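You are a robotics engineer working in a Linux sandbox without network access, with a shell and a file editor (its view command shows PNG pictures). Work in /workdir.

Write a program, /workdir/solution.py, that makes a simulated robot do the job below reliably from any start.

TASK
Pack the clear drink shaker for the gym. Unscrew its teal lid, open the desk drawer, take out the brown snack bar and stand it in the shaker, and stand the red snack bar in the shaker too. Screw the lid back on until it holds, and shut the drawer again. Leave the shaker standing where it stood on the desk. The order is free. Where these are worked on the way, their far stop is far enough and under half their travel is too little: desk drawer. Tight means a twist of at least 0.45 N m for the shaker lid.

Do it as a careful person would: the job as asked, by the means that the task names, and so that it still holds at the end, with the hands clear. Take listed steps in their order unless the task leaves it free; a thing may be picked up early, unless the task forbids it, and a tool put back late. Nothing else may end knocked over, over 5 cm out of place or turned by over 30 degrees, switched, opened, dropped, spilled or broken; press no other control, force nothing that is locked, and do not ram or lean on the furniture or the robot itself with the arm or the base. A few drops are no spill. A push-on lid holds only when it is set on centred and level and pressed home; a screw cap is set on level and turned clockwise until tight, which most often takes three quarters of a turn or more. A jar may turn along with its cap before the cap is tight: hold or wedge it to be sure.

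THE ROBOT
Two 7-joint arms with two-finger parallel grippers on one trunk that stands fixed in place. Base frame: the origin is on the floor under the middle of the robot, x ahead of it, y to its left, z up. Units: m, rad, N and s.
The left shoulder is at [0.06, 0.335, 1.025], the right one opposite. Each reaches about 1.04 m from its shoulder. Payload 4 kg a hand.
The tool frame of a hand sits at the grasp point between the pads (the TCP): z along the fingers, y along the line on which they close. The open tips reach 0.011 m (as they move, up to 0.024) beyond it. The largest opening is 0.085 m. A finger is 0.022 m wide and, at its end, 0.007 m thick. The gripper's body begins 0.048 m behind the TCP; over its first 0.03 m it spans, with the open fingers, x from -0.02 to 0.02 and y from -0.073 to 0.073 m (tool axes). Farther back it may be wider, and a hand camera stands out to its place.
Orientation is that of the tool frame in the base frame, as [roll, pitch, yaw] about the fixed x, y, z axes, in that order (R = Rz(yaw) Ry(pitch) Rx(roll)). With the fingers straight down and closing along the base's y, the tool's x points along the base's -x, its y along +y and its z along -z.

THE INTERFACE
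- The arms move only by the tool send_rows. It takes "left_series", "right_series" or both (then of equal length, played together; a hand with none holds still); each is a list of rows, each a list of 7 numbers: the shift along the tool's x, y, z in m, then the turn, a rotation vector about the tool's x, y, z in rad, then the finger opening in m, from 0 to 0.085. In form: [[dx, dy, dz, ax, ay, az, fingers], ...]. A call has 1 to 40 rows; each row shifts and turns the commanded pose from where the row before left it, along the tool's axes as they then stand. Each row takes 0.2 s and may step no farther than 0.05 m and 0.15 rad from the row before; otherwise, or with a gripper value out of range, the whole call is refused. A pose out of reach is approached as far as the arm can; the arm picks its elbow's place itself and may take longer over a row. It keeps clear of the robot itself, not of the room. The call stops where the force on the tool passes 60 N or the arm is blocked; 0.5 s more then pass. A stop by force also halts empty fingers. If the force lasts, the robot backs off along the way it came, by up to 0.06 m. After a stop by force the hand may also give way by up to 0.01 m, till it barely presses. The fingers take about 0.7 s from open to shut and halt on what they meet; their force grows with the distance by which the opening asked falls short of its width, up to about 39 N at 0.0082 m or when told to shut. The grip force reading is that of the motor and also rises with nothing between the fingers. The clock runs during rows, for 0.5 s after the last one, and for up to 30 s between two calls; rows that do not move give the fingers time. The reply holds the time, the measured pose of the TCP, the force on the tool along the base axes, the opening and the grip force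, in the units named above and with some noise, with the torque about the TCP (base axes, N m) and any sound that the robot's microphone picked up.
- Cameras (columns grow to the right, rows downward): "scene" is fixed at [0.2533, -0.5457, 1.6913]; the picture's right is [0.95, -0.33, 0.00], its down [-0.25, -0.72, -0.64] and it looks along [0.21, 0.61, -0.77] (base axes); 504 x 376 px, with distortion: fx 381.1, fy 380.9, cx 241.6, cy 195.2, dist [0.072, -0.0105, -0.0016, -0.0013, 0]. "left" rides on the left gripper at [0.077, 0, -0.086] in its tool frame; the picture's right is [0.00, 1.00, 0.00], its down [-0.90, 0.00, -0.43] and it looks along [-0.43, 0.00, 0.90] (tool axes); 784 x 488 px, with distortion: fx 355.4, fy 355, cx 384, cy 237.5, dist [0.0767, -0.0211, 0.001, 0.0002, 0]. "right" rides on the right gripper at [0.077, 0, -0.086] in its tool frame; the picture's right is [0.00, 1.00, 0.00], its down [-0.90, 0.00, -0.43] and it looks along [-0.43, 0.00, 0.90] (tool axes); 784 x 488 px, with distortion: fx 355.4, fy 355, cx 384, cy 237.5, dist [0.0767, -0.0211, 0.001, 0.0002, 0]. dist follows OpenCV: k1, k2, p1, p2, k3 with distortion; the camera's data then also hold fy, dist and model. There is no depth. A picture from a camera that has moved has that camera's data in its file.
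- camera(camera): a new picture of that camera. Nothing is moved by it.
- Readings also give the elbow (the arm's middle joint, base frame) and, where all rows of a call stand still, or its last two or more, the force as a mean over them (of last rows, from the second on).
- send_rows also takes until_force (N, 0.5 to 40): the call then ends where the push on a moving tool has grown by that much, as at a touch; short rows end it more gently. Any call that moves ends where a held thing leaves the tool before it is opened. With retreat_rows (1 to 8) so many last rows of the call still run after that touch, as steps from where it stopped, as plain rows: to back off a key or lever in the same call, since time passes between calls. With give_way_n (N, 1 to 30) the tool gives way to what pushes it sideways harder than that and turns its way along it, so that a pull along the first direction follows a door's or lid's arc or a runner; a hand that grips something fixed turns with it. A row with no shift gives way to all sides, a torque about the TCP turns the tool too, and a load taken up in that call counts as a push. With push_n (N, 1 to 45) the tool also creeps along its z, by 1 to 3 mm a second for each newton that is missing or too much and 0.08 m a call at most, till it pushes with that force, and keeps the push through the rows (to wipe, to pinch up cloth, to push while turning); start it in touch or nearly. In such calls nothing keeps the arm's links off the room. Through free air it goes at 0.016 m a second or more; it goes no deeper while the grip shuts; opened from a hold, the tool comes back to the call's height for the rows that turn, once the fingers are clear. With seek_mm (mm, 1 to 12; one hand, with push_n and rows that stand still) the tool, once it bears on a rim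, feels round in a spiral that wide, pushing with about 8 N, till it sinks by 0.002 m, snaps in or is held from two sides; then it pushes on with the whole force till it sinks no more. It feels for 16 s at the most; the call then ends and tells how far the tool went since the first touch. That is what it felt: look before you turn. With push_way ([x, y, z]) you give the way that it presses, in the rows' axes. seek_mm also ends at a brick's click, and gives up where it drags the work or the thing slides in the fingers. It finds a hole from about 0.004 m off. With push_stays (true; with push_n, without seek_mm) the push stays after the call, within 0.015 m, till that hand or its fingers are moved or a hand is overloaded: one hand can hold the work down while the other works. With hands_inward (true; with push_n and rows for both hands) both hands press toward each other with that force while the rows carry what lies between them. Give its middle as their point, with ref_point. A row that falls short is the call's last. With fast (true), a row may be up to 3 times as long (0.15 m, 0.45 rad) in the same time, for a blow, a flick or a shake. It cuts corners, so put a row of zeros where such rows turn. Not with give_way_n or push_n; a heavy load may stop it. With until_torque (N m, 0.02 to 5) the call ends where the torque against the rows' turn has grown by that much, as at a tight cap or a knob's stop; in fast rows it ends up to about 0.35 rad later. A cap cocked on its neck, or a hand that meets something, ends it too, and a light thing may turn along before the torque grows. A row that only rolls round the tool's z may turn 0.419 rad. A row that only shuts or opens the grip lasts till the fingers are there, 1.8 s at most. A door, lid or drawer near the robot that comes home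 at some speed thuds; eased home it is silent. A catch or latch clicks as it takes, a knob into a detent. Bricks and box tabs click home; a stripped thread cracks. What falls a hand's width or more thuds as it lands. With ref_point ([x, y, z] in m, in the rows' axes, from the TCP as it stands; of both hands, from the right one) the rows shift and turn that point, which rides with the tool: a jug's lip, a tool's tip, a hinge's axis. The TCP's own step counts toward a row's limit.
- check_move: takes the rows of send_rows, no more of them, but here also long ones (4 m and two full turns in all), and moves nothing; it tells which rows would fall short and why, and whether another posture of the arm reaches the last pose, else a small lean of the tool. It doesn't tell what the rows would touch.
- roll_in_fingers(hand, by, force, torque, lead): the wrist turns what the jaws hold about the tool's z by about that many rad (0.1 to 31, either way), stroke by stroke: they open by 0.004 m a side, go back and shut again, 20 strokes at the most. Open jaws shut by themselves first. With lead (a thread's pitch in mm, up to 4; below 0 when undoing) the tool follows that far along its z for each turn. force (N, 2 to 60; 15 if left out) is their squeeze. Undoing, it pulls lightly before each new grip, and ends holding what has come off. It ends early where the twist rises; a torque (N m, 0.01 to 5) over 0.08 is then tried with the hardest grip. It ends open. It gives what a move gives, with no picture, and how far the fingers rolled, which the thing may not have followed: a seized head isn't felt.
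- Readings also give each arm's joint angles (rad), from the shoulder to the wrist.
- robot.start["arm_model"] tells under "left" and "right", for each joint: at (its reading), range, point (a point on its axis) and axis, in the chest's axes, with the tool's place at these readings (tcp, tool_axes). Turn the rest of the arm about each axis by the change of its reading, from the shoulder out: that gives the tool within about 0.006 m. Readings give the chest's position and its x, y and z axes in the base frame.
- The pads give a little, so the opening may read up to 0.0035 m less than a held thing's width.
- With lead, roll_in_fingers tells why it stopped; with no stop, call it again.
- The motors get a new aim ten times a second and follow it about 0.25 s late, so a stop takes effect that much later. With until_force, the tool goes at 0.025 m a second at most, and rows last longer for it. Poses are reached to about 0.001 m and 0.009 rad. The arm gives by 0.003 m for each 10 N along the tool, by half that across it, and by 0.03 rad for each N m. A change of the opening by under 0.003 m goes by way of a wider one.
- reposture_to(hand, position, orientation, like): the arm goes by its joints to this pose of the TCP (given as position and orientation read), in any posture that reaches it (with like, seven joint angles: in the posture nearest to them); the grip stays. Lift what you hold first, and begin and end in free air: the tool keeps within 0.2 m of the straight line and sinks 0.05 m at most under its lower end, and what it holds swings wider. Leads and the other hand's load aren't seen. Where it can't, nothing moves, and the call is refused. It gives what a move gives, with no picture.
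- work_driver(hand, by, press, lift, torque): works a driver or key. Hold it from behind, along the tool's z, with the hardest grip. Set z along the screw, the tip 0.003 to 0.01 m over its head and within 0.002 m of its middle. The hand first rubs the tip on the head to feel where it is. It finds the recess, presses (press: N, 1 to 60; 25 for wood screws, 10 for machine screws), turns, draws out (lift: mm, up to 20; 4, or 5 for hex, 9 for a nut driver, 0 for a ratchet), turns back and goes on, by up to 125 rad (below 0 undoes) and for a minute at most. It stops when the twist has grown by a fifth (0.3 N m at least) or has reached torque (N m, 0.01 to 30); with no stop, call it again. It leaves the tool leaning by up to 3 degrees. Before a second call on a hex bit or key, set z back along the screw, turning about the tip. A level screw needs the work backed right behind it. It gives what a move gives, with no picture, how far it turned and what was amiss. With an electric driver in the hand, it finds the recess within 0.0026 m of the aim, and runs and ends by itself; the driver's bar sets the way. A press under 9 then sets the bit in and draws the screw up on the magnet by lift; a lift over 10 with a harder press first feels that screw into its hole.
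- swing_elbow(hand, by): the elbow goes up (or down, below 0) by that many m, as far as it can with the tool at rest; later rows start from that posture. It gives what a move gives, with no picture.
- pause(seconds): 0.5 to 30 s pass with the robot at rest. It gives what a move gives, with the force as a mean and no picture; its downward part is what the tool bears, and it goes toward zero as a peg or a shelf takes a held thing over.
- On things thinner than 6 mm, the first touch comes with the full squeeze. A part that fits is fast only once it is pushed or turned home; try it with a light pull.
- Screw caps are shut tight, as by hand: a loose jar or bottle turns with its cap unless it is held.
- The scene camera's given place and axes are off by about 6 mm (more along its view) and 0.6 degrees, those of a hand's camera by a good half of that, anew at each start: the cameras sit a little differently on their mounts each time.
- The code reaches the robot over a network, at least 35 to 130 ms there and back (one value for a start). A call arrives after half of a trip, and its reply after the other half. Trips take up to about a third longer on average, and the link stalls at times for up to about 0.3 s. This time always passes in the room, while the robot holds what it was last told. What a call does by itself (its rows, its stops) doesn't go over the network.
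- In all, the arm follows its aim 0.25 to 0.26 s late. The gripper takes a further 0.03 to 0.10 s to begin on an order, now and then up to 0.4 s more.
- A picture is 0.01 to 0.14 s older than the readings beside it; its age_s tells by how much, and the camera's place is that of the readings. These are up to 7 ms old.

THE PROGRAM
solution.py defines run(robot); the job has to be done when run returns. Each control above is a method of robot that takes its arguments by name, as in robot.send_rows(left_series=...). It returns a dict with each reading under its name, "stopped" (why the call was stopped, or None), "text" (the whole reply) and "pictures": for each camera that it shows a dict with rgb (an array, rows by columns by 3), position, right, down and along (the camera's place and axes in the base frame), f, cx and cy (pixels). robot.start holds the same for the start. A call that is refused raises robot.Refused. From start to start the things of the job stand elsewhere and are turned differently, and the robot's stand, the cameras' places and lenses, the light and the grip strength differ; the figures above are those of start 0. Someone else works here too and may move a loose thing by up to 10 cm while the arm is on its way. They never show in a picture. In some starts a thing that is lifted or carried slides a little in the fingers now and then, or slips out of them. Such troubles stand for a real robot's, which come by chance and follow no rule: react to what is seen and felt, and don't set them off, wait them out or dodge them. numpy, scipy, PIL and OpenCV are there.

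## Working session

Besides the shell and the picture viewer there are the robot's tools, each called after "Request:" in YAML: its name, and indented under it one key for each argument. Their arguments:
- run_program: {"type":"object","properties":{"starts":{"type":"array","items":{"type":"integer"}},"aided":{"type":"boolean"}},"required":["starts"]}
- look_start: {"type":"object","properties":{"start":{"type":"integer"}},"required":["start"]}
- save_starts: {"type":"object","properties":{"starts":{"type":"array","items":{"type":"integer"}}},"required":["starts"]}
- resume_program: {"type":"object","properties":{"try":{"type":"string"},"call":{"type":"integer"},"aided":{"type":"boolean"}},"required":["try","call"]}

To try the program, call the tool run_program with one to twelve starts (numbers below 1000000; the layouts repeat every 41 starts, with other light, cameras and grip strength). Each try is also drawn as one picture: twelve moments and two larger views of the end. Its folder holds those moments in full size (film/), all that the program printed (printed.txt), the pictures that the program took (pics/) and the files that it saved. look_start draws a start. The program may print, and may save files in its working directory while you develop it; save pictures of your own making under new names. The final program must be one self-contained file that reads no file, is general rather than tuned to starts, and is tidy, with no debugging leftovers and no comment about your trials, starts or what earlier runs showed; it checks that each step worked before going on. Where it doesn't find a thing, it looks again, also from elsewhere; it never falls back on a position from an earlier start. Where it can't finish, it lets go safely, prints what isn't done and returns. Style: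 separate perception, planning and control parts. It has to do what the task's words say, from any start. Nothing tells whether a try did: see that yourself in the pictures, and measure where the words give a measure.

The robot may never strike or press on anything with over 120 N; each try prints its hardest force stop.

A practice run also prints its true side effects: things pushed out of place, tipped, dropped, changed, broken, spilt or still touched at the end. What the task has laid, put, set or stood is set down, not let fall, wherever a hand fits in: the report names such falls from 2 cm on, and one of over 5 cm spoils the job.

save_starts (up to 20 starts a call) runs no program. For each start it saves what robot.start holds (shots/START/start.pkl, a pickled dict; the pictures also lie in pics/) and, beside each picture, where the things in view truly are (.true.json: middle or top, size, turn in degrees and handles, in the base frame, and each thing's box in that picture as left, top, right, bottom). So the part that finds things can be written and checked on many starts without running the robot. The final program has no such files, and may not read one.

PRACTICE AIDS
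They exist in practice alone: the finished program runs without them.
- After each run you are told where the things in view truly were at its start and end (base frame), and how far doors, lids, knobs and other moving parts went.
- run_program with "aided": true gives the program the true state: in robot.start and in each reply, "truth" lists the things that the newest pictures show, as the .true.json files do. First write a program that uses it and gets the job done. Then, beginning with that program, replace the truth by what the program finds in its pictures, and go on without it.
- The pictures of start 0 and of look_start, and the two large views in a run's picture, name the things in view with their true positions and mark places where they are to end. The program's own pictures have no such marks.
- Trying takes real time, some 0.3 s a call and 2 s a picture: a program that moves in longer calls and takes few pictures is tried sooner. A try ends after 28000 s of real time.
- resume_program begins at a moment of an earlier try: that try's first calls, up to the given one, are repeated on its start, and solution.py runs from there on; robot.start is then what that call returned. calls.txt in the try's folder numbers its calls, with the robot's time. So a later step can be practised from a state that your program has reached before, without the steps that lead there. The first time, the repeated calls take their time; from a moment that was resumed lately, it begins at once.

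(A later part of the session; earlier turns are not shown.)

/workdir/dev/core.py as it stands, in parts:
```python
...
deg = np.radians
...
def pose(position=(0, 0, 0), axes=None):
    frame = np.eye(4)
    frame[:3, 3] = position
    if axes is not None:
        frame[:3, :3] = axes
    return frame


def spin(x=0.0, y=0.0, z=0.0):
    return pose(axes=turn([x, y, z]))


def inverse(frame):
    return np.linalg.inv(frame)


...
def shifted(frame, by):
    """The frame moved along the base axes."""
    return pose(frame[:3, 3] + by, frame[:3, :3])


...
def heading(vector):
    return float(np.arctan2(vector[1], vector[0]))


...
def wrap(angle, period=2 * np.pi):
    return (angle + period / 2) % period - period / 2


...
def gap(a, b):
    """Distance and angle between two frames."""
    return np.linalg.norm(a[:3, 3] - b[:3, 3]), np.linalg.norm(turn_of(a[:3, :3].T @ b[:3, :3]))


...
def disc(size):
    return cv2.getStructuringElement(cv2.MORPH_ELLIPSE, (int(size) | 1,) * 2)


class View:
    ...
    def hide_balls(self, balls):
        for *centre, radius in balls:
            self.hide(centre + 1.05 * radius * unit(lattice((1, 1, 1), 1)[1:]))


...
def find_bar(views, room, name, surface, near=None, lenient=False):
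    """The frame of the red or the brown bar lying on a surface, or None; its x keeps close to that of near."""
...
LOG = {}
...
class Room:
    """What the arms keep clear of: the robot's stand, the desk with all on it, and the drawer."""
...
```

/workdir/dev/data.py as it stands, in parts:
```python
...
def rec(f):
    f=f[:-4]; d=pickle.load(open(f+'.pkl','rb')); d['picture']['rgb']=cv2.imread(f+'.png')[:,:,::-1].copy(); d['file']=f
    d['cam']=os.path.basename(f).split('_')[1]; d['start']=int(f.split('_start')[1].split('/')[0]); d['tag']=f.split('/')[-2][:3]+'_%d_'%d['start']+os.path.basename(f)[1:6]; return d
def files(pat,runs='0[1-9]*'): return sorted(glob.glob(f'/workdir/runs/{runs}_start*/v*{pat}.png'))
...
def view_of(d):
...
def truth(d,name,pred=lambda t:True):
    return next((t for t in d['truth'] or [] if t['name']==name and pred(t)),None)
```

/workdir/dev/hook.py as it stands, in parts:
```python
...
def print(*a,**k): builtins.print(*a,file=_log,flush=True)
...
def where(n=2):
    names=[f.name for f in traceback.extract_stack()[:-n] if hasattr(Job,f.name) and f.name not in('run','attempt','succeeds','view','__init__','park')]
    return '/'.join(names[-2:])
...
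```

View /workdir/pics/m.png

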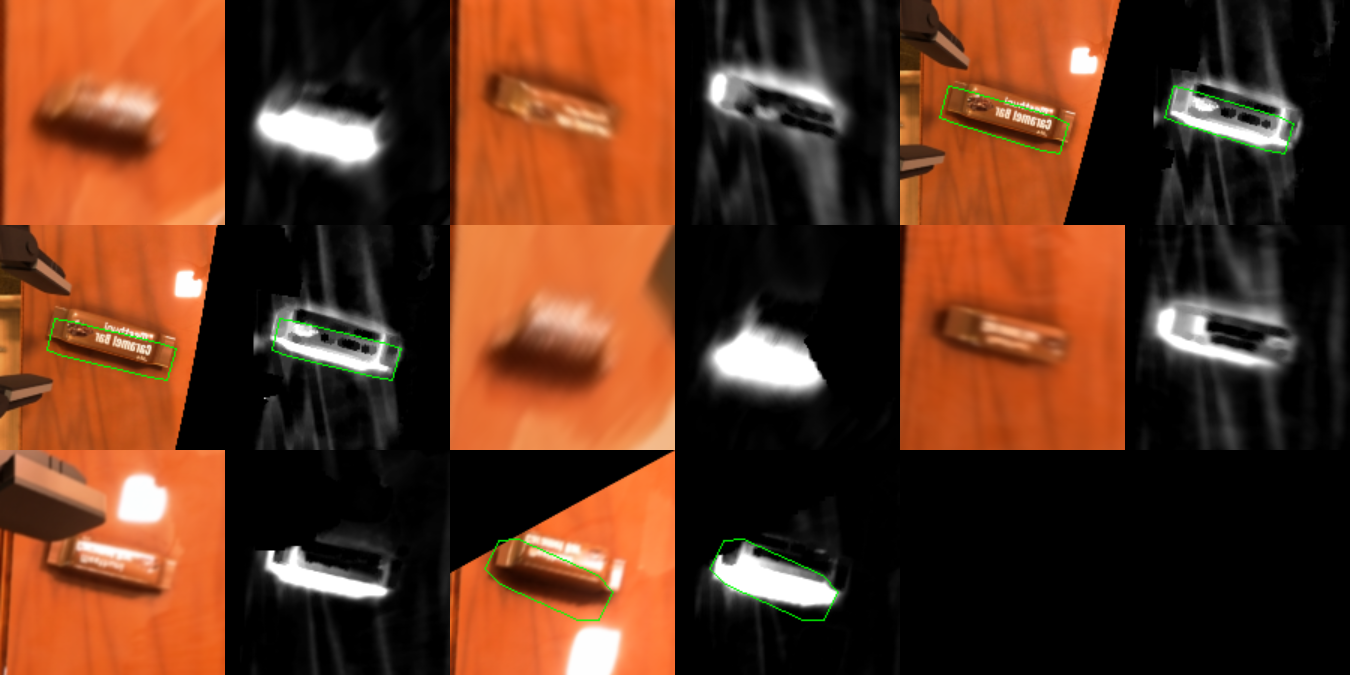

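```bash
cd /workdir/dev && cat > e14.py <<'EOF'
from data import *
import core
D=[]
for f in files('','023')+files('','024')+files('','020'):
    if not any(s in f for s in('desk_views','take_bar')) or 'scene' in f: continue
    d=rec(f)
    if 'red bar' not in d['packed'] or d['start']==83 and int(d['tag'].split('_')[2][:3])>300: continue
    t=truth(d,'snack bar',lambda t:abs(t['centre'][2]-.79)<.008)
    if t: v=view_of(d); v.hide_balls(d['other']); D.append((d,v,pose(t['centre'])@spin(z=deg(t['yaw']))))
print(len(D))
def make(fn,size):
    def rel(plan):
        tone=cv2.morphologyEx(np.float32(fn(*np.moveaxis(plan.rgb,-1,0))),cv2.MORPH_CLOSE,disc(0.007/plan.pitch))
        coarse=cv2.blur(np.where(plan.clear>0,tone,-9),(3,3))[::3,::3]; ground=cv2.morphologyEx(np.maximum(coarse,np.percentile(tone[plan.clear>0],5)),cv2.MORPH_OPEN,disc(size/plan.pitch))
        return (tone-cv2.resize(ground,None,fx=3,fy=3)[:len(tone),:tone.shape[1]]).clip(0)*plan.clear
    return rel
for nm,fn in dict(old=lambda r,g,b:-1.5*np.log(r+10),wood=lambda r,g,b:-1.5*np.log((r-g).clip(0)+40),sat=lambda r,g,b:4*(g+5)/(r+10),mix=lambda r,g,b:2.5*(g+5)/(r+10)-0.8*np.log(r+10),blue=lambda r,g,b:3*(b+5)/(r+10)-0.7*np.log(r+10)).items():
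    core.dark_relief=make(fn,.03); out=[]
    for d,v,T in D:
        room=Room(); room.desk=d['desk']; room.pulled=d['pulled']; core.find_bar([v],room,'brown bar',.78,shifted(T,[.02,.02,0]),True)
        o=sorted([o for o in LOG['bar'] if o[3]>=.2],key=lambda o:-o[0])
        if not o: out.append('-'); continue
        E=(inverse(T)@o[0][1]); out.append('%.1f/%.1f(%d,%d,%d)'%(o[0][0],max([x[0] for x in o[1:] if gap(x[1],T)[0]>.05],default=0),1000*E[0,3],1000*E[1,3],np.degrees(wrap(heading(E[:3,0]),np.pi))))
    print(nm,' '.join(out))
print([d['tag'] for d,_,_ in D])
EOF
python e14.py
```

```text
108
old - - 1.3/0.7(-1,26,-16) 1.4/0.9(-14,8,5) 1.6/0.9(-6,8,-1) 1.7/1.2(-5,22,11) 1.3/0.0(6,0,20) - - 1.3/0.7(-1,26,-16) 1.5/0.9(-14,6,0) 1.6/0.9(-7,7,0) 1.6/1.2(-4,22,10) 1.2/0.0(6,0,20) - - 1.3/0.7(-1,26,-16) 1.4/0.9(-14,8,6) 1.6/0.9(-7,7,0) 1.7/1.3(-4,22,10) 1.1/0.9(24,7,19) - - 1.3/0.7(0,25,-15) 1.4/0.9(-14,8,5) 1.7/1.0(-7,5,1) 1.7/1.1(-5,21,11) 1.4/0.9(-3,2,12) - - 1.3/0.7(0,24,-17) 1.3/0.9(-14,11,9) 1.6/1.0(-7,7,-1) 1.7/1.2(-5,21,11) 1.3/0.9(0,-2,20) - - 1.3/0.7(0,25,-15) 1.4/0.9(-14,8,6) 1.6/1.0(-6,9,-1) 1.7/1.1(-5,21,11) 1.0/0.9(25,8,16) 1.3/0.7(-1,26,-16) 1.4/0.9(-14,9,6) 1.6/0.9(-7,9,-1) 1.7/1.1(-4,20,13) 1.2/0.9(0,-2,20) - - 1.3/0.7(-1,26,-16) 1.3/0.9(-13,8,5) 1.6/0.9(-6,8,-1) 1.7/1.1(-6,21,11) 1.1/0.0(22,5,20) - - 1.3/0.7(0,25,-15) 1.4/0.9(-14,8,6) 1.6/0.9(-7,8,-2) 1.7/1.2(-5,19,13) 1.1/0.0(26,8,19) - 1.3/0.7(0,26,-16) 1.4/0.9(-14,8,5) 1.6/0.9(-7,7,0) 1.7/1.1(-6,22,10) 1.4/0.9(-5,0,13) - - 1.3/0.7(-1,26,-16) 1.4/0.9(-14,8,6) 1.6/0.9(-7,9,-1) 1.6/1.2(-5,23,9) 1.1/0.9(25,8,15) - 1.3/0.7(0,24,-16) 1.4/0.9(-14,8,6) 1.6/0.9(-7,8,-1) 1.7/1.1(-5,21,11) 1.3/0.0(6,0,20) - 1.3/0.7(0,25,-15) 1.3/0.9(-14,8,5) 1.7/1.0(-6,7,0) 1.7/1.2(-4,19,12) 1.4/0.9(-4,2,11) - - 1.3/0.7(-1,26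,-16) 1.5/0.9(-13,5,0) 1.6/0.8(-7,6,0) 1.6/1.2(-6,23,9) 1.3/0.0(-3,1,12) 1.3/0.8(-9,31,-17) 1.4/0.9(-14,8,5) 1.6/1.0(-6,8,-2) 1.3/0.7(-2,26,-20) 1.3/0.9(-13,9,6) 1.6/0.9(-6,7,0) 1.7/1.2(-5,20,13) 1.4/0.0(-3,-1,14) 1.3/0.0(12,-29,-8) 1.2/0.6(18,11,-9) 1.7/1.2(5,-12,3) 2.1/1.5(3,-11,1) 2.0/1.4(-6,-11,-1) 2.1/1.5(1,-11,3) 2.0/1.4(0,-10,4)
wood - - 1.0/0.9(0,-4,-43) 1.9/0.0(-15,7,1) 2.1/0.0(-7,8,-2) 2.4/0.0(-3,9,2) 1.4/0.0(-1,3,11) - - 1.0/0.9(-6,1,-45) 1.9/0.0(-14,7,0) 2.1/1.4(-6,8,-2) 2.4/0.0(-2,9,3) 1.5/0.0(2,2,13) - - 1.0/0.9(-5,1,-44) 1.9/0.0(-16,7,2) 2.2/0.0(-6,8,-2) 2.4/0.0(-2,9,3) 1.2/0.0(26,9,17) - - 1.0/0.9(-8,-1,-48) 1.9/0.0(-15,7,2) 2.1/0.0(-6,8,-2) 2.4/0.0(-2,8,5) 1.6/0.0(-3,5,8) - - 1.0/0.9(-6,0,-45) 1.9/0.0(-16,7,2) 2.1/1.4(-5,7,-1) 2.4/0.0(-2,8,4) 1.2/0.0(26,10,15) - - 1.0/0.9(-6,0,-45) 1.9/0.0(-15,6,3) 2.1/0.0(-5,7,-1) 2.4/0.0(-2,8,4) 1.2/0.0(24,9,18) 1.1/0.9(-6,0,-45) 1.9/0.0(-13,7,0) 2.1/1.3(-6,8,-1) 2.4/0.0(-3,9,3) 1.3/0.0(21,8,13) - - 1.0/0.9(-6,0,-45) 1.9/1.0(-13,6,1) 2.2/0.0(-5,7,0) 2.4/0.0(-3,9,3) 1.2/0.0(25,10,17) - - 1.1/0.9(-5,0,-44) 1.9/0.0(-13,7,1) 2.2/0.0(-6,7,-1) 2.4/0.0(-2,8,4) 1.2/0.0(25,10,17) - 1.0/0.9(-5,1,-44) 1.9/0.0(-14,7,1) 2.2/0.0(-5,7,-1) 2.4/0.0(-3,9,2) 1.5/0.0(-3,2,15) - - 1.1/0.9(-6,0,-45) 1.9/0.0(-17,6,1) 2.2/0.0(-5,7,-1) 2.4/0.0(-3,9,3) 1.2/0.0(20,8,14) - 1.0/0.9(-6,0,-45) 1.9/0.0(-17,7,2) 2.1/1.4(-6,8,-1) 2.4/0.0(-3,8,2) 1.5/0.0(0,3,11) - 1.0/0.9(-6,0,-44) 1.9/0.0(-12,7,1) 2.2/0.0(-6,8,-2) 2.4/0.0(-3,9,3) 1.5/1.1(-2,4,11) - - 1.0/0.9(-6,0,-45) 1.9/1.1(-15,6,0) 2.1/0.0(-6,8,-2) 2.4/0.0(-4,9,5) 1.3/1.1(27,10,15) 1.0/0.9(-21,-4,-52) 1.9/1.1(-18,7,2) 2.1/0.0(-6,8,-2) 1.1/0.9(-7,0,-45) 1.8/1.1(-12,7,2) 2.2/0.0(-5,7,-1) 2.4/0.0(-3,9,2) 1.5/0.0(-1,3,11) 1.4/0.7(16,-13,-9) 1.8/0.9(11,5,-2) 2.5/1.3(6,-7,0) 2.5/1.1(1,-6,0) 2.5/1.6(1,-8,-2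) 2.5/1.6(-1,-6,1) 2.5/1.6(0,-5,0)
sat - - 1.0/0.8(168,-26,-42) 2.5/0.0(-3,-1,0) 2.2/1.4(0,-1,1) 2.3/0.0(0,2,0) 1.6/0.8(1,1,0) - - 1.0/0.8(167,-28,-43) 2.5/0.0(-4,0,0) 2.1/0.0(1,-1,1) 2.1/0.0(0,-11,1) 1.5/0.8(1,2,-2) - - 1.0/0.8(168,-25,-43) 2.5/0.0(-4,0,0) 2.1/1.4(1,0,1) 1.8/0.0(3,-16,11) 1.3/0.0(43,0,0) - - 1.0/0.8(173,-34,-44) 2.5/0.0(-4,-1,0) 2.1/1.4(0,-1,0) 2.4/0.0(0,2,0) 1.4/0.7(43,1,0) - - 1.0/0.8(174,-33,-43) 2.5/0.0(-4,0,0) 2.0/1.4(1,-1,1) 1.8/0.0(3,-17,12) 1.3/0.0(42,1,0) - - 1.0/0.9(167,-26,-42) 2.5/0.0(-3,-1,0) 2.0/1.4(1,-1,1) 1.8/0.0(3,-16,11) 1.5/0.8(1,2,-2) 1.1/0.0(178,-32,82) 2.5/0.0(-3,0,0) 2.1/1.3(1,0,2) 2.3/0.0(0,2,0) 1.5/0.7(2,2,-2) - - 1.0/0.8(167,-28,-43) 2.5/0.0(-4,-1,0) 2.1/1.4(1,0,1) 1.8/0.0(0,-18,13) 1.5/0.8(2,2,-2) - - 1.0/0.8(167,-27,-43) 2.5/0.0(-4,-1,0) 2.1/1.4(1,-1,1) 1.8/0.0(3,-16,11) 1.6/0.8(1,2,-2) - 1.0/0.8(167,-28,-43) 2.5/0.0(-4,-1,0) 2.1/1.4(1,-1,1) 2.3/0.0(0,2,0) 1.3/0.0(43,1,0) - - 1.0/0.8(174,-34,-42) 2.5/0.0(-4,-1,0) 2.2/1.4(2,0,1) 2.3/0.0(0,1,0) 1.5/0.8(1,2,-2) - 1.0/0.9(162,-18,-51) 2.5/0.0(-3,-1,0) 2.2/1.4(2,0,1) 2.3/0.0(1,1,0) 1.6/0.8(0,1,-1) - 1.0/0.8(168,-26,-46) 2.5/0.0(-4,-1,0) 2.2/1.4(1,-1,1) 2.4/0.0(0,1,-1) 1.6/0.8(1,2,-2) - - 1.0/0.8(177,-35,-39) 2.5/0.0(-4,-1,0) 2.1/0.0(2,0,1) 2.4/0.0(0,1,-2) 1.6/0.8(1,2,-2) 1.0/0.0(175,-45,-42) 2.5/0.0(-4,-1,0) 2.1/1.3(1,0,1) 1.0/0.0(177,-38,-41) 2.5/0.0(-4,0,0) 2.1/1.3(1,0,3) 2.3/1.1(0,2,0) 1.6/0.7(1,1,0) 1.3/1.1(8,3,-23) 2.0/0.8(2,-1,5) 2.6/1.3(-1,-1,0) 2.6/1.7(0,0,0) 2.6/1.6(0,0,0) 2.6/0.0(-1,0,0) 2.6/1.6(0,0,0)
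mix - - 0.9/0.8(-4,0,-37) 1.8/0.0(-10,7,0) 2.0/1.4(-6,8,-2) 2.2/0.0(-2,9,2) 1.4/0.0(0,2,10) - - 0.9/0.8(-4,-6,-46) 1.8/0.0(-8,7,0) 2.0/1.3(-5,8,-2) 2.2/0.0(0,7,-1) 1.2/0.0(41,6,-3) - - 0.9/0.8(-3,-7,-46) 1.8/0.0(-10,8,0) 2.0/1.3(-6,8,-2) 2.3/0.0(0,5,-4) 1.4/0.0(1,1,13) - - 0.9/0.8(-8,-10,-47) 1.8/0.0(-12,8,2) 2.0/1.4(-7,8,-2) 2.3/0.0(-2,7,4) 1.6/0.0(0,4,4) - - 0.9/0.8(-1,-4,-43) 1.8/0.0(-11,7,0) 1.9/0.0(2,7,-1) 2.3/0.0(-2,7,3) 1.1/0.0(27,10,13) - - 0.9/0.8(-4,-7,-46) 1.8/0.0(-9,7,0) 2.0/1.4(-5,8,-1) 2.3/0.0(-1,6,4) 1.1/0.0(42,6,-4) 0.9/0.9(8,-6,-37) 1.8/1.0(-6,7,0) 2.0/1.3(-6,8,-1) 2.2/0.0(-1,6,-1) 1.1/0.0(20,7,13) - - 0.9/0.8(-12,-7,-44) 1.8/0.0(-9,7,0) 2.0/1.3(-5,8,-2) 2.3/0.0(-2,8,2) 1.2/0.0(22,6,10) - - 0.9/0.8(-1,-5,-41) 1.8/0.0(-13,7,1) 2.0/1.4(-6,8,-1) 2.3/0.0(-2,7,3) 1.4/0.0(-1,3,10) - 0.9/0.8(-7,-3,-41) 1.8/0.0(-8,7,0) 2.0/1.4(-5,8,-1) 2.3/0.0(-3,9,2) 1.2/0.0(22,8,11) - - 0.9/0.8(-7,-2,-41) 1.8/0.0(-9,7,0) 2.0/1.4(-5,8,-1) 2.3/0.0(0,7,2) 1.2/0.0(43,3,-7) - 0.9/0.8(-3,-6,-46) 1.8/0.0(-9,7,0) 2.0/1.4(-5,8,-1) 2.2/0.0(0,6,0) 1.4/0.0(0,2,12) - 0.9/0.8(-4,-8,-47) 1.8/0.0(-9,7,1) 2.0/1.4(-5,8,-2) 2.3/0.0(0,7,0) 1.4/0.0(3,1,12) - - 0.9/0.8(-1,-4,-43) 1.8/1.1(-14,7,1) 2.0/1.3(2,7,0) 2.3/0.0(-4,8,5) 1.4/0.0(2,1,12) 0.9/0.9(-14,-9,-48) 1.8/0.0(-9,6,0) 2.0/1.3(2,7,0) 0.9/0.9(-4,-3,-40) 1.8/0.0(-13,7,2) 2.0/1.3(-5,8,-1) 2.3/0.0(-2,8,2) 1.4/0.0(0,3,11) 1.2/0.7(8,-13,-9) 1.8/0.8(11,5,0) 2.3/1.2(8,-7,0) 2.5/1.6(0,-7,-4) 2.5/1.6(0,-7,-3) 2.6/1.6(-1,-6,2) 2.5/1.6(0,-7,-3)
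blue - - 1.1/0.9(9,-2,-29) 1.8/0.0(-4,8,0) 2.0/1.5(1,8,-1) 2.3/0.0(-2,6,-2) 1.4/0.0(0,3,12) - - 1.0/0.9(10,-4,-30) 1.9/0.0(-5,7,0) 2.0/1.4(2,8,-1) 2.4/0.0(0,6,-2) 1.4/0.0(4,2,14) - - 1.1/0.9(-3,3,-30) 1.9/0.0(-5,6,6) 2.0/1.5(0,8,-2) 2.3/0.0(0,6,-3) 1.4/0.0(3,1,14) - - 1.1/0.9(-4,2,-32) 1.8/1.2(-4,8,1) 2.0/1.5(0,8,-1) 2.4/0.0(-1,6,-1) 1.5/0.0(3,4,10) - - 1.1/0.9(-3,4,-30) 1.9/0.0(-5,6,6) 2.0/0.0(2,7,0) 2.3/0.0(3,6,0) 1.4/0.0(2,3,13) - - 1.0/0.9(-12,-11,-40) 1.8/0.0(-4,7,1) 2.0/1.4(0,8,-1) 2.4/0.0(0,5,-3) 1.4/0.0(3,1,14) 1.0/0.9(-5,-5,-57) 1.8/0.0(-4,8,1) 2.0/1.3(2,8,-1) 2.4/0.0(-2,6,-1) 1.4/0.0(3,1,14) - - 1.0/0.9(-5,2,-32) 1.8/0.0(-5,8,2) 2.0/1.5(2,8,-1) 2.4/0.0(-2,6,-1) 1.3/0.0(37,5,-4) - - 1.1/0.9(8,-5,-32) 1.9/1.1(-4,7,0) 2.0/1.5(0,8,-2) 2.3/0.0(0,6,-2) 1.4/0.0(3,3,12) - 1.1/0.9(10,-4,-30) 1.9/0.0(-5,7,0) 2.0/0.0(0,8,-1) 2.3/0.0(-2,7,-2) 1.5/0.0(2,1,14) - - 1.1/0.9(10,-4,-29) 1.9/0.0(-4,7,0) 2.0/0.0(2,8,-1) 2.3/0.0(1,7,0) 1.2/0.0(36,5,-5) - 1.1/0.9(9,-4,-29) 1.9/0.0(-4,7,0) 2.0/1.5(0,8,-1) 2.3/0.0(2,6,1) 1.4/0.0(3,2,14) - 1.1/0.9(-4,4,-29) 1.8/0.0(-5,8,1) 2.1/1.5(0,8,0) 2.4/0.0(-1,5,-1) 1.5/0.0(4,2,12) - - 1.1/0.9(-3,4,-31) 1.8/0.0(-4,8,0) 2.0/0.0(1,8,-1) 2.3/0.0(2,6,-1) 1.4/0.0(-1,1,13) 1.0/1.0(-19,-11,-50) 2.0/0.0(-4,4,6) 2.0/1.4(1,8,-1) 1.0/1.0(-7,-4,-40) 2.0/0.0(-4,5,6) 2.0/0.0(2,8,-1) 2.4/0.0(0,6,-1) 1.5/0.0(2,2,14) 1.3/0.8(4,-14,-8) 1.9/0.0(4,5,0) 2.4/1.2(9,-7,3) 2.6/0.0(0,-5,0) 2.6/1.6(0,-5,0) 2.6/1.5(0,-5,0) 2.6/1.6(0,-5,0)
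['023_83_1020_', '023_83_1022_', '023_83_1031_', '023_83_1032_', '023_83_1036_', '023_83_1038_', '023_83_1041_', '023_83_1065_', '023_83_1067_', '023_83_1076_', '023_83_1077_', '023_83_1081_', '023_83_1083_', '023_83_1086_', '023_83_1110_', '023_83_1112_', '023_83_1121_', '023_83_1122_', '023_83_1126_', '023_83_1128_', '023_83_1131_', '023_83_1155_', '023_83_1157_', '023_83_1166_', '023_83_1167_', '023_83_1171_', '023_83_1173_', '023_83_1176_', '023_83_1200_', '023_83_1202_', '023_83_1211_', '023_83_1212_', '023_83_1216_', '023_83_1218_', '023_83_1221_', '023_83_1245_', '023_83_1247_', '023_83_1256_', '023_83_1257_', '023_83_1261_', '023_83_1263_', '023_83_1266_', '023_83_1286_', '023_83_1287_', '023_83_1291_', '023_83_1293_', '023_83_1296_', '023_83_1320_', '023_83_1322_', '023_83_1331_', '023_83_1332_', '023_83_1336_', '023_83_1338_', '023_83_1341_', '023_83_1365_', '023_83_1367_', '023_83_1376_', '023_83_1377_', '023_83_1381_', '023_83_1383_', '023_83_1386_', '023_83_1410_', '023_83_1415_', '023_83_1416_', '023_83_1420_', '023_83_1422_', '023_83_1425_', '023_83_1449_', '023_83_1451_', '023_83_1460_', '023_83_1461_', '023_83_1465_', '023_83_1467_', '023_83_1470_', '023_83_1494_', '023_83_1499_', '023_83_1500_', '023_83_1504_', '023_83_1506_', '023_83_1509_', '023_83_1533_', '023_83_1538_', '023_83_1539_', '023_83_1543_', '023_83_1545_', '023_83_1548_', '023_83_1572_', '023_83_1574_', '023_83_1583_', '023_83_1584_', '023_83_1588_', '023_83_1590_', '023_83_1593_', '023_83_1656_', '023_83_1657_', '023_83_1661_', '023_83_282_l', '023_83_283_r', '023_83_289_r', '023_83_291_r', '023_83_294_r', '024_22_385_l', '024_22_386_r', '024_22_393_r', '024_22_402_r', '024_22_404_r', '024_22_406_r', '024_22_408_r']
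```

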